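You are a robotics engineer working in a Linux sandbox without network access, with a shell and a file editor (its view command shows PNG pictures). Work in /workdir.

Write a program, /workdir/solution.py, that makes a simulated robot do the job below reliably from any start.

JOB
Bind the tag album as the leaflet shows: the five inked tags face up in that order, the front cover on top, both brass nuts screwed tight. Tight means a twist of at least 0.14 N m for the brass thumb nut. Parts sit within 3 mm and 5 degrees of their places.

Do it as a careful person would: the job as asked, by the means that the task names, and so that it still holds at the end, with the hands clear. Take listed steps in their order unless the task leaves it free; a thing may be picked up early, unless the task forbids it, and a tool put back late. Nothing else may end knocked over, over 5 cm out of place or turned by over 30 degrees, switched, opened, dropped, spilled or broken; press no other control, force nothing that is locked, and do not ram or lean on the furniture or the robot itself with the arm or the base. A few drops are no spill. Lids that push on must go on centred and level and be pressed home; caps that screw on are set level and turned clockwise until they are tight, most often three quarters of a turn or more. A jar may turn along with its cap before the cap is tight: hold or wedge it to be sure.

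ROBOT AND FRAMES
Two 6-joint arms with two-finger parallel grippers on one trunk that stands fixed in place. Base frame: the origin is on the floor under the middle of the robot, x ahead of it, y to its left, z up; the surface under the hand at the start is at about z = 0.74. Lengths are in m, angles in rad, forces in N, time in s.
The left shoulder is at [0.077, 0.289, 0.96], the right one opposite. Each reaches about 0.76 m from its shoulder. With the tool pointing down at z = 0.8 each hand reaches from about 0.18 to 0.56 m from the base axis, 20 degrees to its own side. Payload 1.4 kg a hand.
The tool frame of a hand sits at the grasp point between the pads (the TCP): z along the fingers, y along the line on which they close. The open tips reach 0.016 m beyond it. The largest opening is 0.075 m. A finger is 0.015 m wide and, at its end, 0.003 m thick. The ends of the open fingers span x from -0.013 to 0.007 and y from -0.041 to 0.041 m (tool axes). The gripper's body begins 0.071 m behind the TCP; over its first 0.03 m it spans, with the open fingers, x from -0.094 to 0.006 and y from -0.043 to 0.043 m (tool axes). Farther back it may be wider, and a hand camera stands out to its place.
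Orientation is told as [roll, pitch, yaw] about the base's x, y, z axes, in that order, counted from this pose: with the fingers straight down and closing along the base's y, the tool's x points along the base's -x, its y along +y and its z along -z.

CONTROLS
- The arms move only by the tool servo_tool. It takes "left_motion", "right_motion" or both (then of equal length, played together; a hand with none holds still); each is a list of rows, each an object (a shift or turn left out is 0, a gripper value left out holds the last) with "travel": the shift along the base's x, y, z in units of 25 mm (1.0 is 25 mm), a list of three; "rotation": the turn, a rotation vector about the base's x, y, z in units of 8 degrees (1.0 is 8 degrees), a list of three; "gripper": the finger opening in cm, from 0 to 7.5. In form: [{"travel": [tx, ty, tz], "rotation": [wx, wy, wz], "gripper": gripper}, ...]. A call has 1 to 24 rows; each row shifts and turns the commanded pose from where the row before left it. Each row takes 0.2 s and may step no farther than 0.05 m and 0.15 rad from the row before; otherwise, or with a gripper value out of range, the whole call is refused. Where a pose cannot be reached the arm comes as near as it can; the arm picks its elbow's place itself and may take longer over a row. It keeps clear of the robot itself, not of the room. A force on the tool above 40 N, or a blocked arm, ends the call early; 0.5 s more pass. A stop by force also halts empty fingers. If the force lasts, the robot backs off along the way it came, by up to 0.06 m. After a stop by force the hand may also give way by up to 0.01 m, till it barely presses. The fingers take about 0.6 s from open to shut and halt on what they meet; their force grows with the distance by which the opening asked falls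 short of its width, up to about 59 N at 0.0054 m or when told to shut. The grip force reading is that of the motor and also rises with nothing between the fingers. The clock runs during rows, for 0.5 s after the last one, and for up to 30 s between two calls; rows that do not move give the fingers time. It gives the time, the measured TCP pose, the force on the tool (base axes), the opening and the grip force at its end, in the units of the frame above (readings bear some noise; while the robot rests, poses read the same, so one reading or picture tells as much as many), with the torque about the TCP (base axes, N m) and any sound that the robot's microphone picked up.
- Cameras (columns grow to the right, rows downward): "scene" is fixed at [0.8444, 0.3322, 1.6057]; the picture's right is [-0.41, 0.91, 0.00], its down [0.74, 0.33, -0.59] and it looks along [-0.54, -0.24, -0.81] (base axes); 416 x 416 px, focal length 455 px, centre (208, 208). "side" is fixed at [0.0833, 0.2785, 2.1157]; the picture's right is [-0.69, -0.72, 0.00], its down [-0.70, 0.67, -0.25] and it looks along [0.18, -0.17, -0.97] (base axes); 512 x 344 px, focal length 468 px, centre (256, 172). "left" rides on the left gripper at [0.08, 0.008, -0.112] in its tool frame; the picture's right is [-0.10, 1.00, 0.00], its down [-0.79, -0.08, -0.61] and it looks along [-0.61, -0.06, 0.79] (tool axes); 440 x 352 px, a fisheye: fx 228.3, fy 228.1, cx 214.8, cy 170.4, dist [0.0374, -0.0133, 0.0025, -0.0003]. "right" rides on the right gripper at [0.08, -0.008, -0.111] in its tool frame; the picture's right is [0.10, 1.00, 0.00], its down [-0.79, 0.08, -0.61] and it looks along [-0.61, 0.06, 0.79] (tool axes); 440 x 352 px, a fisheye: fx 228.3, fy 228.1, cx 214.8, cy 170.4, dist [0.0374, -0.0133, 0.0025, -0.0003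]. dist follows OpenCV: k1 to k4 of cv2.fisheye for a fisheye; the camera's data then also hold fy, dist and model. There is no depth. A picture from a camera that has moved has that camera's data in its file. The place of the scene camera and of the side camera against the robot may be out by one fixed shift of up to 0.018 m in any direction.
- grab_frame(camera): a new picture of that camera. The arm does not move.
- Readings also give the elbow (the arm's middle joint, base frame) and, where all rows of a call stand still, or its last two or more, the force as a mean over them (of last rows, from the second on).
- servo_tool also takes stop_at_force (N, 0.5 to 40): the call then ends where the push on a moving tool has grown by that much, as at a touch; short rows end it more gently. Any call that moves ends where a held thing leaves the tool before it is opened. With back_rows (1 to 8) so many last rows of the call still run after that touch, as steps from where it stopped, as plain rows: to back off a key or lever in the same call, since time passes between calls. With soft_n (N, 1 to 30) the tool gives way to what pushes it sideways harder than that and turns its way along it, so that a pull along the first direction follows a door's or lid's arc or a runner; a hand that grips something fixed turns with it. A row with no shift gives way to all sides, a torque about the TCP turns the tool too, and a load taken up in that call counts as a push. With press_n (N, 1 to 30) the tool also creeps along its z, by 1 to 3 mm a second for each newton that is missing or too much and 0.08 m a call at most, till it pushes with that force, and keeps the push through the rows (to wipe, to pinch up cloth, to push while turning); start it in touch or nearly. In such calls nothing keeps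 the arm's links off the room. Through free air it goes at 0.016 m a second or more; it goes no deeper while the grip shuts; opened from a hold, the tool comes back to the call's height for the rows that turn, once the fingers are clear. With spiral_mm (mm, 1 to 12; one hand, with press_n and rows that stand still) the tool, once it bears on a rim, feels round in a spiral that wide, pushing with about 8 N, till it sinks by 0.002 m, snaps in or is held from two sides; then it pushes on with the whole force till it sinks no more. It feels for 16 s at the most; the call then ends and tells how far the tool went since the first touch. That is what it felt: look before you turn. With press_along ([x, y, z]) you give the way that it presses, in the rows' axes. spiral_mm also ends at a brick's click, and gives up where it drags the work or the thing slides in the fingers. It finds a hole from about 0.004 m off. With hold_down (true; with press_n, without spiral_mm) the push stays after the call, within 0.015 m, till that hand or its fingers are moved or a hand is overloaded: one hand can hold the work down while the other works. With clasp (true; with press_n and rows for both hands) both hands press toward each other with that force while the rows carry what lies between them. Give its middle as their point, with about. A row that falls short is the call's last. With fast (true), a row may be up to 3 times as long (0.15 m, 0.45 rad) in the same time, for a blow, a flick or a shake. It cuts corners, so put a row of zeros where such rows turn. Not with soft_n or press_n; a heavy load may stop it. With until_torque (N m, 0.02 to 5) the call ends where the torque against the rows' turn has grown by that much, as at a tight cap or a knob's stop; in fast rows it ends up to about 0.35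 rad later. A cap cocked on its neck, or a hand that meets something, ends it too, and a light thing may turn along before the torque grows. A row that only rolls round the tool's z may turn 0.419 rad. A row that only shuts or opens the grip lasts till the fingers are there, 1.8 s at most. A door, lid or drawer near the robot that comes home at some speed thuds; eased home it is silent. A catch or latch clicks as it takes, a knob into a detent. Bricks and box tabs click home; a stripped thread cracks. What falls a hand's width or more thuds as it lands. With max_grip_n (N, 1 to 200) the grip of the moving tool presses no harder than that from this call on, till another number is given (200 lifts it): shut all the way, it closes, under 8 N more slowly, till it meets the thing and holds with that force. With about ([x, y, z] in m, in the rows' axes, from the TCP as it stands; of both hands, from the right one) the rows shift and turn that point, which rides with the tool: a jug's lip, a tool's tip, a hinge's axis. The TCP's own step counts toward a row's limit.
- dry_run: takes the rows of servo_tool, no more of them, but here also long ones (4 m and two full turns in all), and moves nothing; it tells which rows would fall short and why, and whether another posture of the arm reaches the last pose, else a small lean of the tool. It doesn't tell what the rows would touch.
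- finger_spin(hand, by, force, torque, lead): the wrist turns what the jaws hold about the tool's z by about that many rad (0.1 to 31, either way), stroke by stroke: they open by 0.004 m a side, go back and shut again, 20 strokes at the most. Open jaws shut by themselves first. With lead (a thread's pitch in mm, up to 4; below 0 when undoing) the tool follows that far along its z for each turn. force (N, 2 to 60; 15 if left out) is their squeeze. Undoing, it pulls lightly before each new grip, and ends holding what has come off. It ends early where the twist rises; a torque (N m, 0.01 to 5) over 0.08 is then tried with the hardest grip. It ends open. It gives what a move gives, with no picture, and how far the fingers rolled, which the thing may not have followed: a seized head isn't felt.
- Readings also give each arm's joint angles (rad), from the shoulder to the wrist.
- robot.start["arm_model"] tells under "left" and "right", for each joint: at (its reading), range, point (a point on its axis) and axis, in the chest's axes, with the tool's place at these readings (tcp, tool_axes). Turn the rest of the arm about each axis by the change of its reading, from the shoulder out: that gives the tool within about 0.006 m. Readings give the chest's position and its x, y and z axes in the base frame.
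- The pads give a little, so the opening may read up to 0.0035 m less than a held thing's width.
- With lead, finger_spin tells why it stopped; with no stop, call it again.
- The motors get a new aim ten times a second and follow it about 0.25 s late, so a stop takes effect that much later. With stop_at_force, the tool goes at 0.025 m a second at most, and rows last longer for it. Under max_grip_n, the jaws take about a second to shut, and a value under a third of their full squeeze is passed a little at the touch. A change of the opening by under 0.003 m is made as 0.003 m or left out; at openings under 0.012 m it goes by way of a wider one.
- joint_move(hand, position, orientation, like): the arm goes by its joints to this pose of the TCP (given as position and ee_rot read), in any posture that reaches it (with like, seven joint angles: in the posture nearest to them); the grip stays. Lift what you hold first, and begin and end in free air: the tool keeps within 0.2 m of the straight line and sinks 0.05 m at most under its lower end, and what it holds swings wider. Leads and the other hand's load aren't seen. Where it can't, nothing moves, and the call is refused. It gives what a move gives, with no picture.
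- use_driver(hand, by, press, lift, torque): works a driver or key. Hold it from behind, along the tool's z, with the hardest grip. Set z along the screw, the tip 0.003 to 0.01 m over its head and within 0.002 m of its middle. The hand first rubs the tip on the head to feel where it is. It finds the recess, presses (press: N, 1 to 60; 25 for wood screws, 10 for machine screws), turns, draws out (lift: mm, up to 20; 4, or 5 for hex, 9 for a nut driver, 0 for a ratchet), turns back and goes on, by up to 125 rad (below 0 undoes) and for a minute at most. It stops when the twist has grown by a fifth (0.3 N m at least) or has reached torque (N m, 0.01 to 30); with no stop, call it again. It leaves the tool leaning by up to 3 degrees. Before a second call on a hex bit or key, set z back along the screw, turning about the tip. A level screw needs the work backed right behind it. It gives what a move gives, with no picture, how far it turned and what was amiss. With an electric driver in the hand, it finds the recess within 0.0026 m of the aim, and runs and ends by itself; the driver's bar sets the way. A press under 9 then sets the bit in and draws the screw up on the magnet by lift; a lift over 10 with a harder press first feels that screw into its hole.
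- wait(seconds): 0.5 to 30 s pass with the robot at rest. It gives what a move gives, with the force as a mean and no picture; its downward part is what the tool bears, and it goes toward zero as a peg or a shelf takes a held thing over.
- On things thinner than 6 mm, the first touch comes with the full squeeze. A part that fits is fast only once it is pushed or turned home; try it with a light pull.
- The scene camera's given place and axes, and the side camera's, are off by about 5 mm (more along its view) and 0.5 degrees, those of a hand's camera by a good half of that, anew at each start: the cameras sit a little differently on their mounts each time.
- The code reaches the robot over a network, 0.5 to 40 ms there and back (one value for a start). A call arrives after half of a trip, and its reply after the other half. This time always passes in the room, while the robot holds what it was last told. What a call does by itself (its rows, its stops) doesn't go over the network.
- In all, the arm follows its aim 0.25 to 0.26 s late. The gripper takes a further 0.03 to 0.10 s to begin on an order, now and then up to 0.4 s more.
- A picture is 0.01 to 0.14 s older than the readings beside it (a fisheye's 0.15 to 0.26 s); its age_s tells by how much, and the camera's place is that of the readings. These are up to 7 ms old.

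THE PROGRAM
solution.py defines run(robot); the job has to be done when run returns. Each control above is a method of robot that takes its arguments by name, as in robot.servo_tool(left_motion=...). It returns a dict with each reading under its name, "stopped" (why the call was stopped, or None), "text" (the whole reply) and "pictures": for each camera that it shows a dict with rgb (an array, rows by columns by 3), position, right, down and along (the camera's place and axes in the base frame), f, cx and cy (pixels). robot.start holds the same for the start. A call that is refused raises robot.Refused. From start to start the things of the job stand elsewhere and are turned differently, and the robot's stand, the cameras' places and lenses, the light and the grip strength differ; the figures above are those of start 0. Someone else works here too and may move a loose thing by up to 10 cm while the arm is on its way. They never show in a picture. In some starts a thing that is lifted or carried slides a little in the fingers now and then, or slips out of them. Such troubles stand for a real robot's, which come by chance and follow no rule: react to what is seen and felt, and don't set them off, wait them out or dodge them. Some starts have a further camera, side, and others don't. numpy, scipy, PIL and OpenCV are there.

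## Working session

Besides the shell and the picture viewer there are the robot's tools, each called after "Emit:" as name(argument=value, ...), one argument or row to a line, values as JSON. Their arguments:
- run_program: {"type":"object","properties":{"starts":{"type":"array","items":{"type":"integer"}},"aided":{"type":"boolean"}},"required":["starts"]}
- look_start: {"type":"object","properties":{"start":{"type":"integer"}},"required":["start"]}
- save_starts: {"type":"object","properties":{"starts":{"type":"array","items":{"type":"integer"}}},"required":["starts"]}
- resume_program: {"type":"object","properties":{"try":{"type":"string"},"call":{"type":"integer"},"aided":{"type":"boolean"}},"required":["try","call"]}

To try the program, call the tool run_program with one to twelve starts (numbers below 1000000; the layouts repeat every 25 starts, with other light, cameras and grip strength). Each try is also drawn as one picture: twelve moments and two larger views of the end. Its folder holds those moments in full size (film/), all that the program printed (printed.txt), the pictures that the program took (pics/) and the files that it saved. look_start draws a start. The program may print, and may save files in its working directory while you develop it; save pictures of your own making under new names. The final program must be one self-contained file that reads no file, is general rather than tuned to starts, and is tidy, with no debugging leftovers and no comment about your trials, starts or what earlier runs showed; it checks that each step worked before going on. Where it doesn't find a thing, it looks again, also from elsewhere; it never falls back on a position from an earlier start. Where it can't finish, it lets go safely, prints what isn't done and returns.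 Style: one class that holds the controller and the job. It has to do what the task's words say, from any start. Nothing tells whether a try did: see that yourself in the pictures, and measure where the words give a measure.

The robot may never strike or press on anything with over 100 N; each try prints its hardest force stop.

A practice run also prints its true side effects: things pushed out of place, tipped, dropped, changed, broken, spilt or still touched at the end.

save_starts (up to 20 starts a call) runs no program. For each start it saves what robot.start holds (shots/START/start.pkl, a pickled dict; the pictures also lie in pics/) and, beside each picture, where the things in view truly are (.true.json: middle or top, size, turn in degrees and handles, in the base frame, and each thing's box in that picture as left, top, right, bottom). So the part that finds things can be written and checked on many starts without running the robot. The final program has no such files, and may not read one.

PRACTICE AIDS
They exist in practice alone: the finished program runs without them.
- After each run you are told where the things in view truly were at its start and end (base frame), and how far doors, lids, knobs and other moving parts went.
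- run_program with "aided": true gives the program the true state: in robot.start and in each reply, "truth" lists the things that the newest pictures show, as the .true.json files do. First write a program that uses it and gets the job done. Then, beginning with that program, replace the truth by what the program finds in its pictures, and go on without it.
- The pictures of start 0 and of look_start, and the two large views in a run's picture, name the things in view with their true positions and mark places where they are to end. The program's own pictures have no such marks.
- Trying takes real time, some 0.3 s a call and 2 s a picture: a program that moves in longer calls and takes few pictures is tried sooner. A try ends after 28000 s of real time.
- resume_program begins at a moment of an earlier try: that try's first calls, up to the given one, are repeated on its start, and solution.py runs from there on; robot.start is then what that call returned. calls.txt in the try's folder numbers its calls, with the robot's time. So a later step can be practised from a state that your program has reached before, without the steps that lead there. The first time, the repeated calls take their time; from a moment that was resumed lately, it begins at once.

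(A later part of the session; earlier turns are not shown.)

```bash
cd /workdir && cat exp20.py mk.py s2.py vw.py t6.py full.py devlog.py
```

```text
class Dropper(Dev):
    plan=None
    def take(s,name,*a):
        s.count=None
        Dev.take(s,name,*a)
        if name in s.plan: s.count=s.plan.pop(name)
    def send(s,commands,grip=None,**o):
        if s.held() and getattr(s,'count',None) is not None and grip is None:
            s.count-=1
            if s.count<0:
                s.count=None; n=s.held(); k=max(1,int(len(commands)*s.rng.uniform(.2,1)))
                Dev.send(s,commands[:k]); s.say('DROP',n,s.tool()[:3,3]*1000)
                Dev.send(s,[s.arm.command]*3,min(.075,s.read('width')+.008)); Dev.send(s,[s.arm.command]*3,0.0)
                s.forget(n); raise RuntimeError('dropped '+n)
        Dev.send(s,commands,grip,**o)
    def release(s,o):
        s.count=None; Dev.release(s,o)
    def steps(s):
        yield s.use,'left'
        for h in('right','left'): yield s.survey,h
        for n in LEAVES: yield s.add_leaf,n
def run(robot):
    def job(p):
        b=Dropper(p); b.rng=np.random.default_rng(int(1e4*sum(np.abs(p.start['left_joint angles']))))
        b.plan={n:int(b.rng.integers(0,6)) for n in b.rng.choice(LEAVES,3,replace=False)}; b.plan[BACK]=0 if b.rng.random()<.3 else 99
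        b.run()
    guarded(robot,job)
"""mk.py exp.py [run call]: builds solution.py for a practice run, optionally with the state at a grab_frame call embedded; mk.py final: the tidy program"""
import sys,glob,pickle,zlib,base64,numpy as np
from dv import *
src=''.join(open(f).read() for f in sorted(glob.glob('src/*.py')))
if sys.argv[1]=='final':
    open('solution.py','w').write(''.join(l for l in src.splitlines(True) if not l.rstrip().endswith('#D'))+'\ndef run(robot):\n    AlbumBinder(robot).run()\n'); sys.exit()
src+=open('devlog.py').read()
if len(sys.argv)>2:
    L=pickle.load(open(glob.glob(f'runs/{sys.argv[2]}/log.pkl')[0],'rb')); i=int(sys.argv[3]); m=dict(L[i][3]); m.pop('edges')
    st=dict(L[0][2]); st['pictures']={k:{a:b for a,b in p.items() if a!='rgb'} for k,p in st['pictures'].items()}
    reading=[r for n,k,r,_ in L[:i+1] if 'left_position' in r][-1]; reading={k:v for k,v in reading.items() if k!='pictures'}
    src+='BLOB=%r\n'%base64.b64encode(zlib.compress(pickle.dumps((st,m,reading))))
open('solution.py','w').write(src+open(sys.argv[1]).read())
from vw import *
def tr(L,i,key):
    for k in range(i,max(i-8,0),-1):
        T={t['name']:t for t in L[k][2].get('truth',[])}
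        a=[t for n,t in T.items() if key in n and 'board' not in n]; 
        if a:
            t=a[0]; s='%s y%d t%d'%(t['centre'],t['yaw'],t['tilt'])
            if 'album back' in T: B=T['album back']; s+=' rel %s'%(np.round((np.array(t['centre'])-B['centre'])[:2]*1000).astype(int))
            return s
    return ''
for r in sys.argv[1:]:
    L=load_log(r); print('==',r); cur=None; n=0
    for l in open(f'runs/{r}/notes.txt'):
        w=l.split()
        if len(w)<4: continue
        if w[3]=='==' and w[4]=='add_leaf': cur=w[5] if w[5]!='front' else 'front cover'; n=0
        if w[3] in('DROP','fell','rub','MISHAP','covers') or n and w[3] in('grip','seated'):
            n+=1
            if n<26: print(' '.join([w[0]]+w[3:])[:90].replace('np.float64',''),'|',tr(L,int(w[0]),cur) if w[3] in('fell','grip') else '')
import sys; from dv import *
def load_log(run):
    g=glob.glob(f'runs/{run}/log.pkl') or glob.glob(f'runs/{run}*/log.pkl'); return pickle.load(open(g[0],'rb'))
def restore(S,L,i):
    import copy
    class B(S.AlbumBinder):
        def say(s,*a): print('  ',*a)
    b=B(types.SimpleNamespace(start=L[0][2])); m=L[i][3]
    b.reading=[r for n,k,r,_ in L[:i+1] if 'left_position' in r][-1]
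    b.__dict__.update(copy.deepcopy(m['state']))
    for h,d in m['arms'].items(): b.arms[h].__dict__.update(copy.deepcopy(d))
    b.arm=b.arms[m['hand']]; p=dict(L[i][2]['pictures'][m['hand']])
    if 'jpg' in p: p['rgb']=cv2.imdecode(p['jpg'],1)
    return b,b.make_view(p),m
def replay(S,L,i):
    j=max(k for k in range(i) if L[k][0]=='grab_frame' and isinstance(L[k][3],dict))
    b,v,m=restore(S,L,j)
    for k in range(j+1,i):
        if 'left_position' in L[k][2]: b.note(L[k][2])
    p=dict(L[i][2]['pictures'][b.arm.hand])
    if 'jpg' in p: p['rgb']=cv2.imdecode(p['jpg'],1)
    return b,b.make_view(p)
def overlay(S,b,v,scale=2,box=(0,0,440,300),label=''):
    im=cv2.resize((255*(np.clip(v.image*np.median(b.arm.woods,axis=0)/128,0,255)/255.)**.75).astype(np.uint8),None,fx=scale,fy=scale,interpolation=cv2.INTER_CUBIC)
    P=lambda u:tuple(int(round(x)) for x in np.clip(((np.asarray(u,float)+.5)*scale-.5)*8,-1e6,1e6))
    for n,m in v.edges.items():
        for s,g in zip(v.strips.get(n,[]),m): cv2.line(im,P(s[1]),P(s[-2]),(0,255,255) if g else (255,0,0),1,cv2.LINE_AA,3)
    x0,y0,x1,y1=[int(t*scale) for t in box]; im=im[y0:y1,x0:x1].copy(); cv2.putText(im,str(label),(4,18),0,.6,(255,255,0),2); return im
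def show(S,L,i,scale=2,box=(60,0,380,250),raw=False,gamma=.75):
    b,v,m=restore(S,L,i)
    im=cv2.resize((255*(np.clip(v.image*np.median(b.arm.woods,axis=0)/128,0,255)/255.)**gamma).astype(np.uint8),None,fx=scale,fy=scale,interpolation=cv2.INTER_CUBIC)
    P=lambda u:tuple(int(round(x)) for x in np.clip(((np.asarray(u,float)+.5)*scale-.5)*8,-1e6,1e6))
    if not raw:
        for n,(st,good) in m['edges'].items():
            for s,g in zip(st,good): cv2.line(im,P(s[0]),P(s[1]),(0,255,255) if g else (255,0,0),1,cv2.LINE_AA,3)
        if S.BACK in b.places:
            for p in S.POSTS: cv2.circle(im,P(b.pixels(v,S.apply(b.in_tool(S.BACK),[*p,S.POST_HEIGHT]))),10,(255,255,255),-1,cv2.LINE_AA,3)
        n=b.held()
        if n:
            for p in (S.POSTS if n in S.LEAVES else [(0,0)]): cv2.circle(im,P(b.pixels(v,S.apply(b.in_tool(n),[*p,0]))),20,(0,255,0),1,cv2.LINE_AA,3)
    x0,y0,x1,y1=[int(t*scale) for t in box]; im=im[y0:y1,x0:x1].copy(); cv2.putText(im,str(i),(4,18),0,.6,(255,255,0),2); return im
if __name__=='__main__':
    import argparse; A=argparse.ArgumentParser(); A.add_argument('run'); A.add_argument('calls'); A.add_argument('-s',type=float,default=1.3); A.add_argument('-c',type=int,default=3); A.add_argument('-b',default='60,0,380,250'); A.add_argument('-r',action='store_true'); A.add_argument('-v',action='store_true'); a=A.parse_args()
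    S=build(); L=load_log(a.run); idx=[]
    for t in a.calls.split(','):
        lo,hi=(t.split('-')*2)[:2]; idx+=[i for i in range(int(lo),min(int(hi)+1,len(L))) if L[i][0]=='grab_frame' and isinstance(L[i][3],dict)]
    if a.v:
        for i in idx: print(i,{k:(round(x[1].mean(),2),len(x[1])) for k,x in L[i][3]['edges'].items()})
    save('v/a.png',mont([show(S,L,i,a.s,[int(x) for x in a.b.split(',')],a.r) for i in idx],a.c))
from vw import *
run=sys.argv[1]; L=load_log(run); lo,hi=map(int,sys.argv[2].split('-')); last={}
for i in range(lo,hi+1):
    s=''
    for t in L[i][2].get('truth',[]):
        if any(k in t['name'] for k in sys.argv[3:]):
            v=(tuple(t['centre']),t['yaw'],t['tilt'])
            if v not in last.get(t['name'],[])[-2:]: s+=' | %s %s y%d t%d'%(t['name'].replace('album','').strip()[:6],t['centre'],t['yaw'],t['tilt']); last.setdefault(t['name'],[]).append(v)
    if s: print(i,s)

def run(robot):
    guarded(robot,lambda p:Dev(p).run())

import pickle as _pickle, time as _time, traceback as _tb
class _Proxy:
    def __init__(s, robot):
        s._r = robot; s.start = robot.start; s.Refused = robot.Refused; s.log = [('start', {}, robot.start, None)]; s.tag = None; s.notes=[]
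    def __getattr__(s, name):
        f = getattr(s._r, name)
        def call(**k):
            r = f(**k)
            if 'pictures' in r and name!='grab_frame': r['pictures']={}
            s.log.append((name, k, r, s.tag))
            if r.get('stopped') or 'reach' in r['text']: s.notes.append('%d ! %s %s %s'%(len(s.log) - 1, name, r.get('stopped'), [l for l in r['text'].split('\n') if 'reach' in l]))
            return r
        return call
    def save(s):
        for e in s.log:
            for p in e[2].get('pictures',{}).values():
                if isinstance(p.get('rgb'),np.ndarray) and e[0]!='start': p['jpg']=cv2.imencode('.jpg',p.pop('rgb'),[cv2.IMWRITE_JPEG_QUALITY,96,cv2.IMWRITE_JPEG_SAMPLING_FACTOR,cv2.IMWRITE_JPEG_SAMPLING_FACTOR_444])[1]
        _pickle.dump(s.log, open('log.pkl', 'wb')); open('notes.txt','w').write('\n'.join(s.notes)+'\n')
np.set_printoptions(precision=1, suppress=True, linewidth=200, legacy='1.25')
_NAMES={'album back':BACK,'album front cover':COVER,'album tag board':'left board','album cover board':'right board',**{c+' album tag':c+' tag' for c in('blue','green','yellow','orange','pink')}}
_STATE=('places','carriers','hints','spread','origin','handled','stack','turned','twists','felt','press')
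class Dev(AlbumBinder):
    def say(s,*a): s.robot.notes.append('%d %.0fs %s '%(len(s.robot.log)-1,s.reading['time_s'],s.arm.hand[0])+' '.join(str(x) for x in a))
    def look(s,*a,**k):
        v=AlbumBinder.look(s,*a,**k); s.snap(v); return v
    def persist(s,step,*a):
        s.say('==',step.__name__,*a); return AlbumBinder.persist(s,step,*a)
    def snap(s,v):
        import copy
        s.robot.log[-1]=s.robot.log[-1][:3]+(dict(state=copy.deepcopy({k:getattr(s,k) for k in _STATE}),opening=v.opening,hand=s.arm.hand,
            arms={h:copy.deepcopy({k:x for k,x in vars(a).items() if k not in('known','axes','points','rest','limits','zero')}) for h,a in s.arms.items()},
            edges={n:(v.strips[n][:,[1,-2]].astype(np.float16),m) for n,m in v.edges.items() if len(m) and len(m)==len(v.strips[n])}),)
def resume(p,blob):
    import base64,zlib
    st,m,reading=_pickle.loads(zlib.decompress(base64.b64decode(blob)))
    p.start=st; p.log[0]=('start',{},st,None); b=Dev(p); b.reading=reading
    b.__dict__.update(m['state'])
    for h,d in m['arms'].items(): b.arms[h].__dict__.update(d)
    b.arm=b.arms[m['hand']]
    return b
def guarded(robot,job):
    p=_Proxy(robot); t=_time.process_time()
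    try: job(p)
    except Exception: _tb.print_exc()
    finally: p.save(); print('calls',len(p.log),'pictures',sum(e[0]=='grab_frame' for e in p.log),'cpu %.0f'%(_time.process_time()-t))
```

```bash
cd /workdir && export OMP_NUM_THREADS=1 && python s2.py 031_start7 031_start6 031_start4 2>&1 | head -120
```

```text
== 031_start7
74 DROP blue tag [446.4 -40.6 819.3] | 
76 MISHAP dropped blue tag | 
81 fell blue tag True [ -0.7 -60.8] [432.3 -52.2 759.7] | [0.439, -0.047, 0.757] y-91 t38 rel [10 38]
81 rub blue tag 0 [0. 0.] 0.7478 | 
93 fell blue tag True [ -0.4 -60.6] [434.2 -50.7 759.4] | [0.439, -0.053, 0.758] y-92 t38 rel [10 38]
93 rub blue tag 0 [0. 0.] 0.7478 | 
107 fell blue tag True [ -1. -62.5] [435.8 -63.3 761.2] | [0.439, -0.056, 0.758] y-92 t38 rel [10 37]
107 rub blue tag 0 [0. 0.] 0.7478 | 
121 fell blue tag True [ -0.3 -61.1] [438.1 -56.8 759.9] | [0.439, -0.057, 0.758] y-92 t38 rel [10 37]
121 rub blue tag 0 [0. 0.] 0.7478 | 
133 fell blue tag True [ -1.1 -62.4] [437.9 -69.3 761.3] | [0.439, -0.062, 0.758] y-92 t39 rel [10 36]
133 rub blue tag 0 [0. 0.] 0.7478 | 
143 MISHAP the blue tag does not lie level | 
147 fell blue tag True [ -0.1 -62.5] [427.2 -57.6 760.2] | [0.439, -0.064, 0.758] y-92 t39 rel [11 37]
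147 rub blue tag 0 [-0. 0.] 0.7478 | 
159 fell blue tag True [ -0.9 -64.1] [428.6 -66.8 763.7] | [0.439, -0.071, 0.758] y-92 t39 rel [11 36]
159 rub blue tag 0 [-0. 0.] 0.7478 | 
171 fell blue tag True [ -0.5 -64.7] [430.4 -76. 762.6] | [0.438, -0.078, 0.758] y-93 t40 rel [10 35]
171 rub blue tag 0 [0. 0.] 0.7478 | 
185 fell blue tag True [ -0.5 -64.9] [431.7 -79.6 762.4] | [0.438, -0.08, 0.758] y-93 t41 rel [10 35]
185 rub blue tag 0 [0. 0.] 0.7478 | 
199 fell blue tag True [ 0.5 -67. ] [432.7 -88.7 759.3] | [0.437, -0.091, 0.759] y-94 t42 rel [10 34]
199 rub blue tag 0 [0. 0.] 0.7478 | 
209 MISHAP the blue tag does not lie level | 
214 fell blue tag True [ 1.6 -66.9] [429.5 -78.5 755.4] | [0.437, -0.095, 0.759] y-94 t42 rel [10 33]
== 031_start6
84 DROP blue tag [376. -19.4 821.5] | 
86 MISHAP dropped blue tag | 
91 fell blue tag False [-0.4 49.5] [337.5 -33.3 763.1] | [0.37, -0.034, 0.762] y-92 t34 rel [-5  2]
91 rub blue tag 0 [ 0. -0.] 0.7478 | 
103 fell blue tag False [ 0.3 47.2] [343.4 -31.9 760.6] | [0.371, -0.034, 0.762] y-92 t34 rel [-4  2]
103 rub blue tag 0 [ 0. -0.] 0.7478 | 
117 fell blue tag False [-0.3 46.7] [345.9 -31.7 760.2] | [0.371, -0.034, 0.762] y-92 t34 rel [-5  2]
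117 rub blue tag 0 [ 0. -0.] 0.7478 | 
129 fell blue tag True [-1. 46.8] [349.8 -33.5 759.9] | [0.372, -0.034, 0.762] y-92 t34 rel [-4  2]
129 rub blue tag 0 [ 0. -0.] 0.7478 | 
143 fell blue tag True [-1.2 46.6] [351.8 -33.6 759.9] | [0.372, -0.034, 0.762] y-92 t34 rel [-4  2]
143 rub blue tag 0.022 (0, 0) 0.7498 | 
155 MISHAP the blue tag does not lie level | 
159 fell blue tag False [-3.2 49.9] [340.4 -36.4 764.1] | [0.374, -0.033, 0.762] y-92 t33 rel [-4  1]
159 rub blue tag 0 [ 0. -0.] 0.7478 | 
171 fell blue tag False [-2.3 48.4] [343.8 -34.7 761.8] | [0.374, -0.033, 0.762] y-92 t33 rel [-4  1]
171 rub blue tag 0 [ 0. -0.] 0.7478 | 
185 fell blue tag False [-1.8 46.8] [345.9 -35.8 760.3] | [0.375, -0.033, 0.762] y-92 t33 rel [-3  1]
185 rub blue tag 0 [ 0. -0.] 0.7478 | 
197 fell blue tag True [-2. 46.] [349.9 -39.3 759.7] | [0.375, -0.033, 0.762] y-92 t33 rel [-3  1]
197 rub blue tag 0 [ 0. -0.] 0.7478 | 
209 fell blue tag True [-1.6 45.7] [353.7 -41.2 759.8] | [0.375, -0.033, 0.762] y-92 t33 rel [-3  1]
209 rub blue tag 0.022 (0, 0) 0.7498 | 
219 MISHAP the blue tag does not lie level | 
223 fell blue tag False [-4.8 -0.6] [344.7 -37.9 759.3] | [0.38, -0.033, 0.747] y-92 t0 rel [ 1 -1]
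364 DROP yellow tag [331.1 103.4 813.4] | 
366 MISHAP dropped yellow tag | 
371 fell yellow tag False [-1.5 14.4] [324.7 109.1 754.5] | [0.329, 0.103, 0.746] y-90 t10 rel [-43 139]
384 grip yellow tag 0.053 14.4 | [0.329, 0.102, 0.747] y-90 t8 rel [-43 138]
407 seated yellow tag 1.0 [ 0. -0.2 -1.1 6.8 -5.4 -1.7] | 
425 DROP orange tag [367.7 -24.3 821.5] | 
427 MISHAP dropped orange tag | 
433 fell orange tag True [ 1.4 29.5] [351.3 -39.7 760.5] | [0.365, -0.034, 0.765] y-90 t22 rel [-4 -1]
433 rub orange tag 0.022 (0, 0) 0.757 | 
447 fell orange tag True [ 0. 30.6] [355.7 -39.7 759.3] | [0.366, -0.033, 0.765] y-91 t22 rel [-4 -1]
447 rub orange tag 0 [ 0. -0.] 0.755 | 
459 fell orange tag True [-1.8 35.9] [358.4 -40. 759. ] | [0.366, -0.033, 0.765] y-91 t22 rel [-4 -1]
459 rub orange tag 0.022 (0, 0) 0.757 | 
471 fell orange tag True [-1.8 30.5] [360. -39.4 758.6] | [0.368, -0.032, 0.765] y-91 t22 rel [-2 -1]
471 rub orange tag 0 [ 0. -0.] 0.755 | 
483 fell orange tag True [-2.5 29.1] [360.2 -41.3 758.9] | [0.367, -0.033, 0.764] y-91 t22 rel [-3 -2]
483 rub orange tag 0.022 (0, 0) 0.757 | 
495 MISHAP the orange tag does not lie level | 
499 fell orange tag True [-0.3 31.1] [352. -42.4 761. ] | [0.367, -0.033, 0.764] y-91 t22 rel [-3 -2]
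499 rub orange tag 0.022 (0, 0) 0.757 | 
515 fell orange tag True [-1.5 30. ] [352.1 -42. 760.2] | [0.368, -0.033, 0.764] y-91 t22 rel [-2 -2]
515 rub orange tag 0 [ 0. -0.] 0.755 | 
529 fell orange tag False [-2.1 -4.2] [352.6 -57.1 756.1] | [0.368, -0.046, 0.754] y-94 t0 rel [ -2 -15]
540 grip orange tag 0.0532 15.0 | [0.368, -0.044, 0.754] y-94 t0 rel [ -2 -13]
542 MISHAP the right arm stopped early (stopped in row 5 (right hand): the held thing left | 
547 fell orange tag False [-0.8 -6.2] [352.3 -58.3 756.6] | [0.369, -0.045, 0.754] y-93 t0 rel [ -1 -14]
560 grip orange tag 0.053 15.4 | [0.369, -0.043, 0.754] y-92 t0 rel [ -1 -12]
586 seated orange tag 1.0 [ -0.9 0.1 0.1 -10.8 4.1 -7.4] | 
== 031_start4
74 DROP blue tag [407.4 139.8 811.3] | 
76 MISHAP dropped blue tag | 
81 fell blue tag False [-0.4 1. ] [401.7 142.2 761.9] | [0.422, 0.147, 0.76] y-89 t0 rel [ 33 173]
98 grip blue tag 0.0532 15.4 | [0.422, 0.147, 0.76] y-89 t0 rel [ 33 173]
104 MISHAP the left arm stopped early (stopped in row 5 (left hand): the held thing left t | 
109 fell blue tag False [ -0.5 -59.6] [396.1 20.5 759.4] | [0.402, 0.012, 0.758] y-91 t38 rel [13 38]
109 rub blue tag 0 [-0. 0.] 0.742 | 
123 fell blue tag False [ 0.5 -61.5] [383.6 2.6 759.8] | [0.402, 0.007, 0.758] y-91 t38 rel [13 37]
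123 rub blue tag 0 [0. 0.] 0.742 | 
135 fell blue tag False [ 1.4 -57.3] [383.6 0.9 759. ] | [0.402, 0.007, 0.758] y-91 t38 rel [13 38]
135 rub blue tag 0 [0. 0.] 0.742 | 
147 fell blue tag False [ 1.7 -56.4] [384.7 -0.5 758.9] | [0.402, 0.007, 0.758] y-91 t38 rel [13 38]
147 rub blue tag 0 [0. 0.] 0.742 | 
159 fell blue tag False [ 0.6 -59.4] [385.3 -0.6 759.8] | [0.402, 0.007, 0.758] y-91 t38 rel [13 38]
159 rub blue tag 0 [0. 0.] 0.742 | 
169 MISHAP the blue tag does not lie level | 
174 fell blue tag False [ -1.7 -61.2] [398.4 0.2 760. ] | [0.402, 0.007, 0.757] y-91 t38 rel [13 38]
174 rub blue tag 0 [0. 0.] 0.742 | 
187 fell blue tag True [ 2.3 -59.6] [383.6 -2.8 759.4] | [0.402, 0.004, 0.758] y-91 t38 rel [13 37]
187 rub blue tag 0 [0. 0.] 0.742 | 
200 fell blue tag False [ -1.8 -59.8] [398.1 11. 760.3] | [0.402, 0.005, 0.757] y-91 t38 rel [13 39]
200 rub blue tag 0 [-0. 0.] 0.742 | 
213 fell blue tag True [ 6. -51.9] [385. -7.6 759. ] | [0.402, 0.002, 0.757] y-91 t38 rel [13 38]
213 rub blue tag 0 [0. 0.] 0.7478 | 
228 fell blue tag False [ -1.4 -61.1] [398.3 -5.8 760. ] | [0.402, 0.002, 0.757] y-91 t38 rel [13 38]
```

```bash
cd /workdir && export OMP_NUM_THREADS=1 && cat s1.py; python s1.py 2>&1 | tail -60; ls runs | tr '\n' ' '
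```

```text
from vw import *
for f in sorted(sum([glob.glob(f'runs/{r}_*/notes.txt') for r in sys.argv[1:]],[])):
    N=open(f).read().split('\n'); ev=[int(l.split()[0]) for l in N if '!' in l and 'left the tool' in l]
    if not ev: continue
    L=load_log(f.split('/')[1])
    for i in ev:
        j=max(k for k in range(i) if L[k][0]=='grab_frame' and isinstance(L[k][3],dict)); st=L[j][3]['state']
        held=[n for n,c in st['carriers'].items() if c=='arm']
        if not held: continue
        key='nut' if 'nut' in held[0] else held[0].split()[0] if 'tag' in held[0] else 'front cover' if 'cover' in held[0] else 'back'
        out=[]
        for k in range(i+1,min(i+14,len(L))):
            for t in L[k][2].get('truth',[]):
                if key in t['name']: 
                    v=(tuple(t['centre']),t['tilt'])
                    if v not in out: out.append(v)
        h=L[j][3]['hand']; print(f.split('/')[1],i,held,'tcp',L[i][2][h+'_position'],out[:4])
003_start0 004_start0 004_start2 005_start0 006_start0 006_start10 006_start12 006_start2 006_start6 007_start0 007_start2 008_start0 009_start5 010_start5 011_start5 012_start5 013_start5 014_start5 016_start5 017_start5 018_start5 019_start5 020_start5 021_start0 021_start1 021_start10 021_start11 021_start2 021_start3 021_start4 021_start5 021_start6 021_start7 021_start8 021_start9 022_start12 022_start13 022_start14 022_start15 022_start16 022_start17 022_start18 022_start19 022_start20 022_start21 022_start23 022_start24 023_start0 023_start13 023_start5 023_start7 024_start0 024_start1 024_start13 024_start2 024_start3 024_start5 024_start7 024_start9 025_start1 025_start13 025_start5 026_start45 026_start46 026_start47 026_start48 026_start49 026_start50 026_start52 026_start53 026_start54 026_start56 026_start58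 026_start59 027_start48 028_start26 028_start30 028_start32 028_start35 028_start36 028_start37 028_start38 028_start39 028_start40 028_start41 028_start42 028_start48 029_start26 029_start27 029_start28 029_start29 029_start31 029_start32 029_start35 029_start36 029_start41 029_start42 029_start43 029_start44 030_start0 030_start1 030_start10 030_start2 030_start3 030_start4 030_start5 030_start6 030_start7 030_start8 031_start0 031_start1 031_start10 031_start2 031_start4 031_start6 031_start7 031_start8 
```

```bash
cd /workdir && export OMP_NUM_THREADS=1 && python vw.py 031_start6 91-103,433-447 -s 1.2 -c 4 -b 60,0,380,260
```

```text
(no output)
```

```bash
cd /workdir && export OMP_NUM_THREADS=1 && python s1.py 021 022 023 024 025 026 027 028 029 030 031 2>&1 | cut -c1-260
```

```text
023_start5 145 ['yellow tag'] tcp [0.3789, -0.0477, 0.7706] [((0.381, -0.049, 0.763), 25)]
023_start5 146 ['yellow tag'] tcp [0.3777, -0.0475, 0.8096] [((0.381, -0.049, 0.763), 25)]
023_start5 164 ['yellow tag'] tcp [0.3811, -0.0487, 0.8009] [((0.381, -0.051, 0.763), 25)]
024_start0 185 ['yellow tag'] tcp [0.3651, -0.0175, 0.7732] [((0.369, -0.012, 0.752), 0)]
024_start5 109 ['blue tag'] tcp [0.3929, -0.0564, 0.7718] [((0.394, -0.058, 0.76), 27)]
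026_start45 40 ['album back'] tcp [0.3952, 0.1492, 0.8087] [((0.403, 0.118, 0.755), 0)]
026_start45 279 ['front cover'] tcp [0.3136, -0.1459, 0.8117] [((0.317, -0.161, 0.758), 0)]
026_start46 251 ['front cover'] tcp [0.4154, -0.1707, 0.8161] [((0.416, -0.186, 0.758), 0)]
028_start37 43 ['album back'] tcp [0.3879, -0.0331, 0.8056] [((0.394, -0.07, 0.755), 0)]
028_start37 170 ['green tag'] tcp [0.3694, -0.0403, 0.7758] [((0.365, -0.045, 0.75), 0)]
030_start4 198 ['blue tag'] tcp [0.3854, -0.0296, 0.7731] [((0.387, -0.035, 0.761), 32), ((0.387, -0.035, 0.761), 31)]
031_start4 104 ['blue tag'] tcp [0.3866, -0.0257, 0.8275] [((0.402, 0.012, 0.758), 38), ((0.402, 0.007, 0.758), 38)]
031_start6 542 ['orange tag'] tcp [0.372, -0.0562, 0.8089] [((0.369, -0.045, 0.754), 0)]
031_start8 349 ['yellow tag'] tcp [0.3777, -0.0187, 0.8336] [((0.336, 0.022, 0.747), 13), ((0.336, 0.023, 0.747), 13), ((0.339, 0.022, 0.747), 13)]
```

View /workdir/v/a.png

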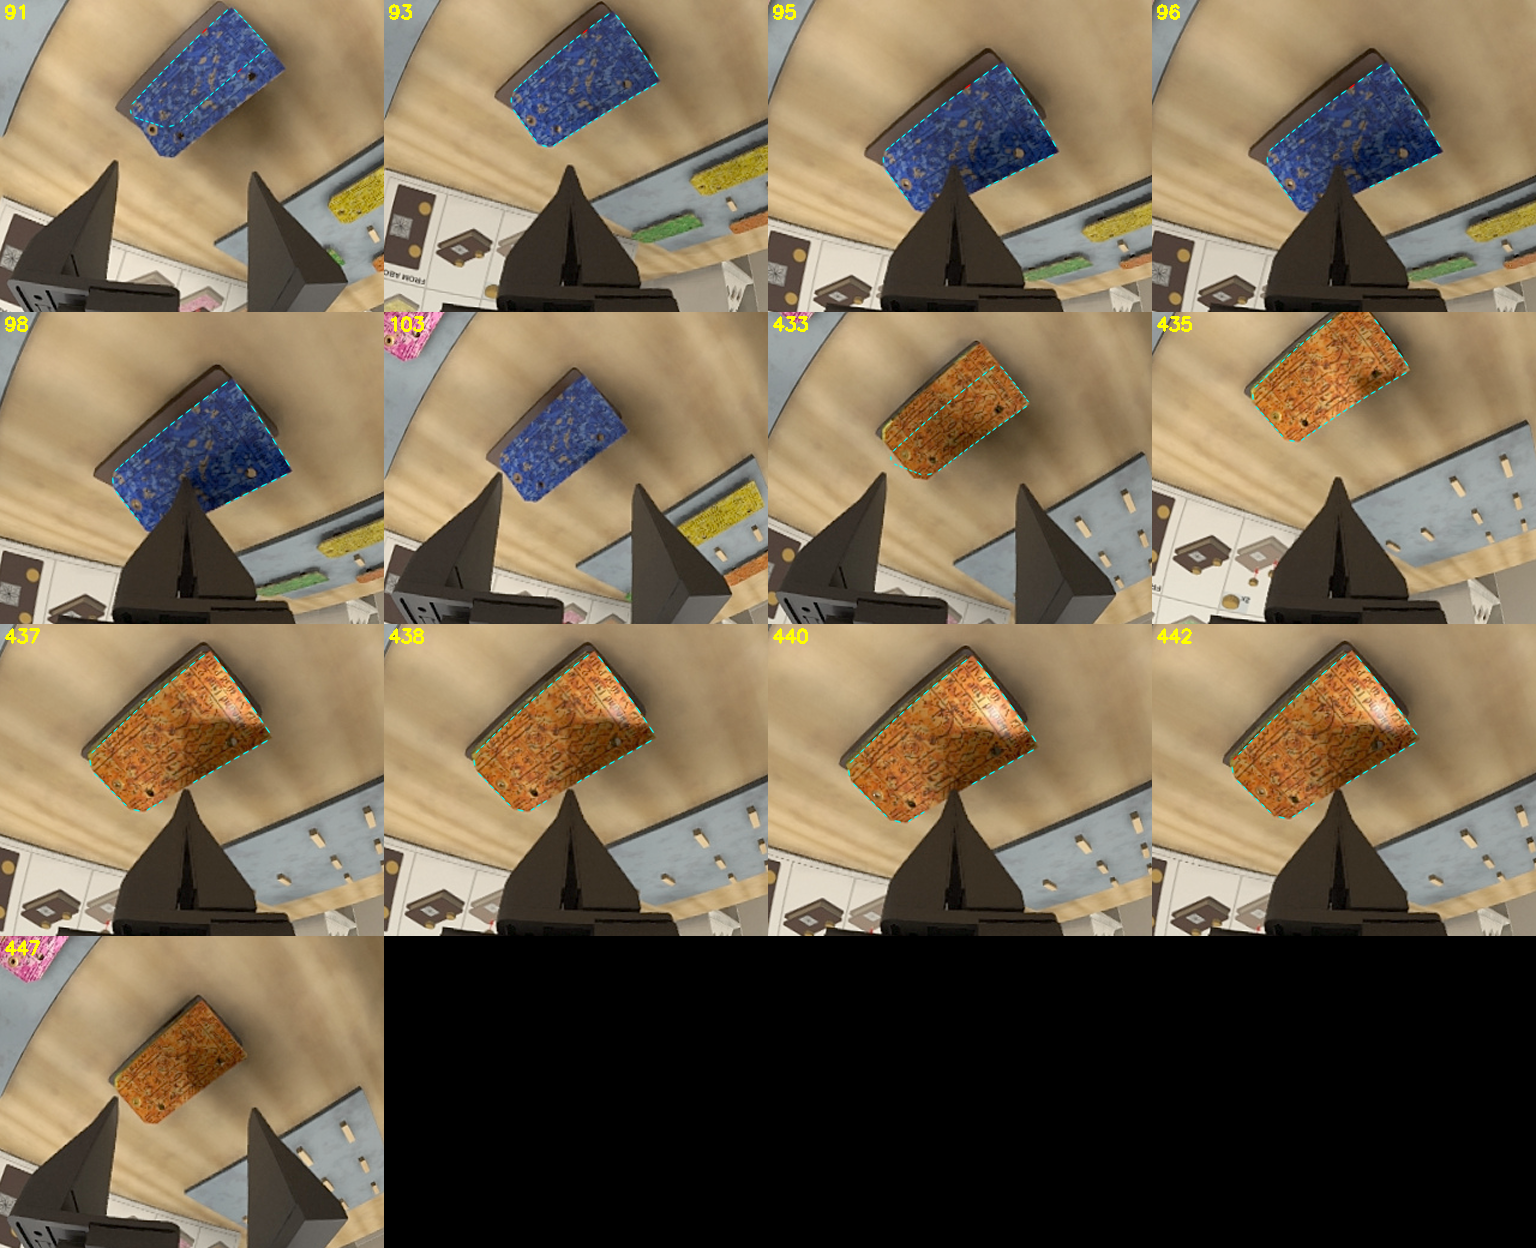

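```bash
cd /workdir && export OMP_NUM_THREADS=1 && grep -l BLOB exp*.py; cat exp19.py; python s2.py 030_start4 | tail -32; python t6.py 030_start4 195-260 blue back | cut -c1-150 | head -30
```

```text
exp10.py
exp11.py
exp12.py
exp13.py
exp14.py
exp15.py
exp16.py
exp9.py

def run(robot):
    b=AlbumBinder(robot); out=[]
    for hand,sg in (('left',1),):
        b.arm=b.arms[hand]
        for z,y,(yaw,lean) in product((.765,.80,.86,.93),(-.1,0,.08,.16,.24,.33,.42),((0,.15),(0,.35),(0,.55),(-.7,.3),(.7,.15),(1.4,.15),(-2.3,.15))):
            cur=b.arm.command; rows=[]
            for x in np.arange(.37,.145,-.01):
                g=pose((x,y*sg,z),tool_axes(yaw*sg,lean)); st=gap(cur,g); cur=g
                rows.append(dict(travel=(st[:3]/.025).tolist(),rotation=(st[3:]/np.radians(8)).tolist()))
            r=robot.dry_run(**{hand+'_motion':rows}); out.append((hand,z,y,yaw,lean,r['text']))
    print(out[1][-1][:900]); print([k for k in r if k!='text'])
    _pickle.dump(out,open('dry.pkl','wb'))
== 030_start4
72 DROP blue tag [405.9 138.8 810.2] | 
74 MISHAP dropped blue tag | 
92 MISHAP the blue tag is not where it was | 
110 grip blue tag 0.0536 14.8 | [0.421, 0.132, 0.76] y-92 t0 rel [ 33 161]
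198 MISHAP the left arm stopped early (stopped in row 8 (left hand): the held thing left t | 
213 MISHAP the blue tag is no longer where it was | 
195  | back [0.39, -0.029, 0.755] y-90 t0 | blue   [0.389, -0.031, 0.774] y-90 t3
198  | back [0.387, -0.029, 0.758] y-90 t6 | blue   [0.387, -0.034, 0.765] y-88 t41
199  | back [0.387, -0.029, 0.755] y-90 t0 | blue   [0.387, -0.035, 0.761] y-90 t32
200  | blue   [0.387, -0.035, 0.761] y-89 t31Traceback (most recent call last):
  File "/workdir/t6.py", line 5, in <module>
    for t in L[i][2].get('truth',[]):
             ~^^^
IndexError: list index out of range
```

```bash
cd /workdir && export OMP_NUM_THREADS=1 && python s2.py 031_start0 031_start1 031_start2 031_start8 031_start10 | cut -c1-150
```

```text
== 031_start0
44 DROP album back [411. 7.2 806.7] | 
46 MISHAP dropped album back | 
65 grip blue tag 0.0532 13.6 | [0.345, 0.251, 0.757] y-86 t1 rel [-45 272]
75 DROP blue tag [401.4 -11.9 797.4] | 
77 MISHAP dropped blue tag | 
83 fell blue tag True [-0.4 -0.3] [378.2 -19.8 756.6] | [0.39, -0.021, 0.747] y-91 t0 rel [0 0]
84 covers 70 | 
103 grip blue tag 0.057 16.0 | [0.39, -0.025, 0.747] y-91 t0 rel [0 0]
103 MISHAP the fingers missed the blue tag | 
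109 fell blue tag True [-0.6 -0.1] [376.3 -23.7 755.6] | [0.39, -0.025, 0.747] y-91 t0 rel [0 0]
110 covers 65 | 
123 grip blue tag 0.057 15.5 | [0.39, -0.026, 0.747] y-91 t0 rel [0 1]
123 MISHAP the fingers missed the blue tag | 
129 fell blue tag True [ 0.2 -0.2] [376.2 -27.6 755.2] | [0.39, -0.026, 0.747] y-91 t0 rel [0 1]
130 covers 67 | 
141 grip blue tag 0.057 15.9 | [0.39, -0.028, 0.747] y-91 t0 rel [0 0]
141 MISHAP the fingers missed the blue tag | 
147 fell blue tag True [-0.5 -0.4] [376.3 -27.7 755.6] | [0.39, -0.028, 0.747] y-91 t0 rel [0 0]
148 covers 69 | 
159 grip blue tag 0.0572 14.8 | [0.39, -0.031, 0.747] y-90 t0 rel [0 0]
159 MISHAP the fingers missed the blue tag | 
165 fell blue tag True [-0.6 -0.2] [376.3 -31.7 755.5] | [0.39, -0.031, 0.747] y-90 t0 rel [0 0]
166 covers 70 | 
179 grip blue tag 0.057 17.3 | [0.39, -0.033, 0.747] y-90 t0 rel [0 1]
179 MISHAP the fingers missed the blue tag | 
== 031_start1
102 DROP green tag [546.4 227.9 808.2] | 
104 MISHAP dropped green tag | 
109 fell green tag False [-16.2 -0.2] [548.2 232.8 759. ] | [0.556, 0.227, 0.757] y-90 t9 rel [135 184]
128 grip green tag 0.0531 15.1 | [0.556, 0.227, 0.757] y-90 t9 rel [135 184]
149 seated green tag 0.98 [-0.5 -0.2 -0.4 8.1 9.1 1.2] | 
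175 DROP yellow tag [411.9 45.5 786.3] | 
177 MISHAP dropped yellow tag | 
182 fell yellow tag True [-0.3 8.7] [408.5 32.1 755.5] | [0.418, 0.023, 0.752] y-99 t0 rel [  0 -21]
183 covers 345 | 
196 grip yellow tag 0.0534 14.6 | [0.419, 0.027, 0.752] y-97 t0 rel [  1 -17]
220 seated yellow tag 0.96 [-0.6 0.1 0.5 -3.8 -5.3 -4. ] | 
280 DROP pink tag [418.6 45. 783.4] | 
282 MISHAP dropped pink tag | 
288 fell pink tag True [-1.8 -9.4] [406.5 52.9 759.3] | [0.414, 0.043, 0.757] y-90 t0 rel [0 0]
289 covers 0 | 
289 rub pink tag 0.022 (0, 0) 0.7594000000000001 | 
301 fell pink tag True [-1.4 -8.5] [406.9 49.1 759.2] | [0.414, 0.043, 0.757] y-90 t0 rel [0 0]
302 covers 0 | 
304 seated pink tag 0.92 [ -0.4 1.1 -0.4 -53.3 22.2 -8.1] | 
== 031_start2
73 DROP blue tag [384.5 -4.1 791. ] | 
75 MISHAP dropped blue tag | 
81 fell blue tag True [0.3 0.8] [400.2 -23.9 756.4] | [0.396, -0.014, 0.747] y-88 t0 rel [  2 -13]
82 covers 279 | 
95 grip blue tag 0.053 15.1 | [0.396, -0.013, 0.748] y-88 t2 rel [  3 -12]
127 seated blue tag 0.98 [-0.1 -0.2 -0.1 3. 5.6 -2.1] | 
146 DROP green tag [414. 82.6 814.2] | 
148 MISHAP dropped green tag | 
153 fell green tag False [-1.5 0.7] [407.5 87.3 751.6] | [0.424, 0.089, 0.741] y-94 t0 rel [33 91]
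168 grip green tag 0.053 16.2 | [0.424, 0.088, 0.742] y-94 t0 rel [33 90]
195 seated green tag 1.0 [-0.8 -0. -0.6 3.2 18.6 1.1] | 
298 DROP pink tag [393.3 -8.3 786.5] | 
300 MISHAP dropped pink tag | 
305 fell pink tag True [-0. 1.5] [396. -8.2 757.8] | [0.387, 0.003, 0.757] y-89 t0 rel [1 1]
306 covers 0 | 
306 rub pink tag 0.022 (0, 0) 0.7594000000000001 | 
320 fell pink tag True [-0.9 2. ] [395.9 -8. 758.5] | [0.387, 0.003, 0.757] y-89 t0 rel [1 1]
321 covers 0 | 
323 seated pink tag 0.98 [-0.1 0.3 0.3 27. 1. 6.4] | 
== 031_start8
42 DROP album back [344.5 -14. 807.3] | 
44 MISHAP dropped album back | 
64 grip blue tag 0.0531 17.0 | [0.345, 0.259, 0.757] y-86 t0 rel [-38 299]
70 DROP blue tag [367.5 64.1 817.4] | 
72 MISHAP dropped blue tag | 
77 fell blue tag False [-0.2 0.5] [360.3 71.6 754.4] | [0.368, 0.06, 0.741] y-88 t0 rel [-15 100]
92 grip blue tag 0.0531 14.1 | [0.368, 0.06, 0.741] y-88 t0 rel [-15 100]
127 seated blue tag 0.98 [-0.8 0.2 -0.2 2.6 21.8 0.9] | 
249 MISHAP the green tag does not go onto the posts | 
254 fell green tag False [-2.1 2.9] [468. 274.1 760. ] | [0.482, 0.267, 0.757] y-87 t0 rel [106 300]
267 grip green tag 0.0534 14.9 | [0.482, 0.268, 0.758] y-87 t2 rel [106 301]
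296 seated green tag 1.0 [-0.6 -0.3 -0.4 3.4 4.8 -2.2] | 
320 DROP yellow tag [371.9 -27.6 790.7] | 
322 MISHAP dropped yellow tag | 
328 fell yellow tag True [ 0.1 -8.5] [359.6 -51.5 756.7] | [0.373, -0.044, 0.752] y-94 t0 rel [  1 -15]
329 covers 223 | 
342 grip yellow tag 0.0532 14.9 | [0.373, -0.043, 0.752] y-93 t0 rel [  1 -14]
349 MISHAP the right arm stopped early (stopped in row 7 (right hand): the held thing left | 
353 fell yellow tag False [ -1.2 -23.4] [322.3 10.8 755.8] | [0.336, 0.022, 0.747] y-75 t13 rel [-36  51]
353 rub yellow tag 0 [-0. 0.] 0.742 | 
362 MISHAP the right arm stopped early (stopped in row 11 (right hand): the force on the t | 
369 fell yellow tag False [ 0.8 -21.5] [336.1 13.7 756.1] | [0.343, 0.003, 0.748] y-92 t11 rel [-29  44]
369 rub yellow tag 0 [0. 0.] 0.742 | 
385 fell yellow tag False [ 0.5 -21.5] [336. 16.2 758.1] | [0.344, 0.004, 0.748] y-91 t11 rel [-28  45]
385 rub yellow tag 0 [-0. 0.] 0.742 | 
397 fell yellow tag False [ 0.4 -16.2] [335.3 18.1 758.5] | [0.345, 0.006, 0.747] y-89 t11 rel [-27  47]
410 grip yellow tag 0.0532 14.9 | [0.345, 0.011, 0.747] y-88 t10 rel [-27  52]
444 seated yellow tag 1.0 [ -1. -0. 1.2 3.3 -10.9 -7. ] | 
504 DROP pink tag [364.4 -41.5 797.5] | 
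506 MISHAP dropped pink tag | 
511 fell pink tag True [-1.6 0.7] [358.2 -42.1 758.6] | [0.369, -0.038, 0.757] y-83 t0 rel [0 0]
512 covers 0 | 
512 rub pink tag 0.022 (0, 0) 0.7594000000000001 | 
524 fell pink tag True [-1.7 6.7] [358.5 -40.7 759.1] | [0.369, -0.038, 0.757] y-83 t0 rel [0 0]
525 covers 0 | 
527 seated pink tag 0.98 [-0.6 -0.1 0.5 39.6 25.6 6.9] | 
== 031_start10
70 DROP blue tag [367.4 71.7 817.8] | 
72 MISHAP dropped blue tag | 
77 fell blue tag False [-0.5 0.5] [358.4 75.5 753.3] | [0.37, 0.072, 0.741] y-88 t0 rel [-19 109]
90 grip blue tag 0.0532 16.1 | [0.37, 0.073, 0.741] y-88 t0 rel [-19 110]
111 seated blue tag 0.96 [ 0. 0.2 -0.2 5.8 20.2 -1.2] | 
221 DROP orange tag [373.6 -35.5 787.5] | 
223 MISHAP dropped orange tag | 
229 fell orange tag True [-0.6 1.8] [392.5 -47.3 758.2] | [0.386, -0.044, 0.754] y-88 t0 rel [  3 -12]
230 covers 342 | 
245 grip orange tag 0.053 14.8 | [0.386, -0.044, 0.754] y-88 t0 rel [  3 -12]
271 seated orange tag 1.0 [-1.1 0.2 0.6 0.1 -1.6 -0.4] | 
291 DROP pink tag [385.5 -36. 786.7] | 
293 MISHAP dropped pink tag | 
298 fell pink tag True [0.4 0.7] [385.9 -40. 758.2] | [0.381, -0.033, 0.757] y-89 t0 rel [0 1]
299 covers 0 | 
299 rub pink tag 0.022 (0, 0) 0.7594000000000001 | 
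311 fell pink tag True [-0.8 1.7] [385.9 -41.9 758.2] | [0.381, -0.033, 0.757] y-89 t0 rel [0 1]
312 covers 0 | 
314 seated pink tag 0.98 [-0.6 0.2 -0.1 15.4 11.2 3.5] | 
```

```bash
cd /workdir && export OMP_NUM_THREADS=1 && awk '$1>=125 && $1<=250' runs/031_start8/notes.txt | grep -v " try \|signs" | cut -c1-150; python t6.py 031_start8 127-250 green back | cut -c1-120 | awk 'NR%3==0'
```

```text
127 191s l seated blue tag 0.98 [-0.8  0.2 -0.2  2.6 21.8  0.9]
127 191s l == add_leaf green tag
130 196s l leaf grip 0 0.35 0.0064
136 203s l settle 0 1.26 [ 1.  -0.2  1.8 -4.7 -9.4 -1.6]
138 204s l settle 1 0.91 [-1.9  0.  -1.2 -4.  -7.7 -2.2]
139 207s l grip green tag 0.0531 16.5
152 219s l settle 0 1.34 [-0.2  0.9 -0.6  0.8 -2.1  2.9]
154 220s l settle 1 1.04 [-0.3  0.4 -0.5 -3.1 -3.  11.5]
154 220s l lower 0 [ 2.1 -1.9  6.1  2.1 -2.6  6.5] 0.0 0 [0.8, 0.6, -0.4]
156 222s l lower 1 [-0.6  1.1 -2.4 -0.6  0.3 -3.1] 0.3 0 [-1.9, 1.8, 2.1]
158 224s l lower 2 [-0.8  1.  -2.2 -0.8  0.2 -2.9] 0.4 1 [-0.2, 2.5, 3.5]
160 225s l lower 3 [-0.8  1.  -2.  -0.8  0.3 -3. ] 0.6 2 [-1.4, 1.1, 3.7]
162 227s l lower 4 [-0.8  1.1 -2.1 -0.9  0.3 -3.5] 0.9 3 [-1.1, 1.6, 5.9]
164 228s l lower 5 [-0.8  1.1 -2.1 -0.9  0.4 -3.4] 0.8 4 [-1.3, 0.7, 8.5]
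167 233s l settle 0 2.2 [ 0.7 -1.8  3.4 -5.2 -4.9 -0. ]
169 234s l settle 1 0.74 [-0.2 -0.4  0.5  4.4 -0.7 -9.5]
169 234s l lower 0 [ 1.6 -1.8  5.   1.6 -1.2  5.5] 0.0 0 [0.8, -1.1, -1.2]
171 236s l lower 1 [-0.7  0.6 -1.9 -0.7  1.2 -2.2] 0.2 0 [-1.0, 2.6, 2.6]
173 238s l lower 2 [-0.7  0.7 -1.8 -0.7  1.2 -2.2] 0.1 1 [-1.1, 2.3, 3.7]
175 239s l lower 3 [-0.7  0.7 -1.8 -0.8  1.4 -3.2] 0.8 2 [-2.6, 2.9, 3.8]
177 241s l lower 4 [-0.7  0.7 -1.8 -0.7  1.4 -3.3] 0.8 3 [-3.3, 4.3, 5.9]
179 242s l lower 5 [-0.5  0.7 -2.1 -0.6  1.3 -3.5] 0.7 4 [-0.6, 0.5, 8.4]
182 246s l settle 0 2.87 [-0.9 -1.4  0.5 -2.2 -2.6 -2.6]
184 248s l settle 1 0.77 [-0.2 -0.5  0.8  3.8 -9.6 -2. ]
184 248s l lower 0 [ 0.4 -1.5  5.   0.4 -1.3  4.9] 0.0 0 [-0.8, 0.4, 0.0]
186 250s l lower 1 [-1.7  1.  -2.3 -1.7  1.  -3.2] 0.3 0 [-1.6, 2.1, 2.8]
188 251s l lower 2 [-1.8  1.  -2.1 -1.8  0.9 -3.2] 0.4 1 [-2.8, 2.8, 3.0]
190 253s l lower 3 [-1.8  1.  -2.2 -1.8  0.9 -3.6] 0.6 2 [-2.7, 3.1, 3.8]
192 254s l lower 4 [-1.8  1.  -2.1 -1.9  1.1 -3.6] 0.7 3 [-2.0, 3.0, 5.7]
194 256s l lower 5 [-1.9  0.9 -2.1 -1.9  0.9 -3.6] 0.8 4 [-0.6, 1.1, 7.2]
197 260s l settle 0 1.64 [ 0.1 -1.1  1.8 -7.8  1.3  2.7]
199 261s l settle 1 1.42 [-0.2  1.1 -2.3  4.9  2.3  5.2]
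201 263s l settle 2 1.27 [-0.3  1.  -2.1  2.9  1.9  5.8]
203 264s l settle 3 1.14 [-0.3  0.7 -2.  -0.1  1.5 10. ]
203 264s l lower 0 [ 3.3 -2.2  7.5  3.3 -2.9  8.2] 0.0 0 [-0.5, 0.5, 0.0]
205 267s l lower 1 [ 0.1  1.2 -2.3  0.1  0.5 -2.8] 0.4 0 [-1.5, 1.5, 2.7]
207 268s l lower 2 [-0.   1.2 -2.2 -0.   0.6 -2.7] 0.4 1 [-1.1, 3.0, 2.7]
209 269s l lower 3 [ 0.1  1.3 -2.5  0.1  0.7 -3.9] 0.9 2 [-0.7, 2.1, 4.6]
211 271s l lower 4 [ 0.5  1.2 -2.8  0.5  0.5 -4.5] 1.0 3 [-1.4, 1.8, 6.2]
213 272s l lower 5 [ 0.8  0.8 -3.2  0.8  0.2 -5. ] 1.0 4 [-1.8, 2.7, 6.3]
216 276s l settle 0 9.61 [-3.2  3.4  1.4  5.   8.4 -2.9]
218 278s l settle 1 0.45 [  0.   -0.    0.3 -11.2   3.9  -3.4]
218 278s l lower 0 [ 1.5 -0.6  5.3  1.5 -0.4  6.1] 0.0 0 [0.8, -1.7, -1.2]
220 280s l lower 1 [-0.9  2.  -1.8 -0.9  2.3 -1.5] 0.1 0 [-0.9, 1.5, 3.3]
222 282s l lower 2 [-1.1  2.  -1.5 -1.1  2.3 -1. ] 0.4 1 [-0.1, 1.9, 3.9]
224 284s l lower 3 [-1.   1.9 -1.7 -1.   2.3 -0.8] 0.2 2 [-1.2, 1.3, 5.8]
226 285s l lower 4 [-1.1  1.9 -1.6 -1.1  2.3 -0.4] 0.2 3 [-1.2, 1.6, 6.9]
228 287s l lower 5 [-1.2  1.9 -1.5 -1.2  2.2  0.1] 0.3 4 [-0.2, 0.4, 8.4]
231 290s l settle 0 1.78 [-0.6  0.2  0.4  1.  11.   1.5]
233 292s l settle 1 1.04 [ 0.2  0.5  0.1 -0.9 12.5  8.2]
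233 292s l lower 0 [ 1.7 -3.3  5.   1.7 -3.8  6.4] 0.0 0 [1.3, -0.9, -0.4]
235 294s l lower 1 [ 0.  -1.3 -0.5  0.  -1.9  0.9] 0.3 0 [-1.9, 2.2, 3.3]
237 296s l lower 2 [-0.1 -1.4 -0.4 -0.2 -1.7  1.4] 0.3 1 [-0.9, 1.6, 3.8]
239 298s l lower 3 [-0.2 -1.4 -0.8 -0.3 -1.5  1.6] 0.5 2 [-0.8, 0.8, 7.4]
241 299s l lower 4 [-0.2 -1.4 -0.8 -0.3 -1.7  1.7] 0.5 3 [-1.6, 2.4, 7.3]
243 301s l lower 5 [-0.2 -1.3 -0.8 -0.3 -1.7  1.9] 1.4 4 [-1.9, 2.4, 8.3]
249 316s l MISHAP the green tag does not go onto the posts
143  | green  [0.447, 0.162, 0.805] y-87 t1
149  | green  [0.376, -0.037, 0.787] y-88 t1
155  | green  [0.378, -0.037, 0.772] y-89 t1
168  | green  [0.381, -0.039, 0.78] y-88 t2
180  | green  [0.378, -0.036, 0.786] y-88 t0
185  | green  [0.377, -0.037, 0.772] y-88 t0
198  | green  [0.382, -0.041, 0.783] y-89 t2
212  | green  [0.379, -0.037, 0.77] y-89 t0
217  | green  [0.377, -0.034, 0.779] y-88 t1
229  | green  [0.374, -0.031, 0.783] y-88 t2
234  | green  [0.376, -0.035, 0.772] y-89 t1
244  | green  [0.376, -0.035, 0.785] y-89 t2
247  | green  [0.482, 0.267, 0.759] y-87 t3
```

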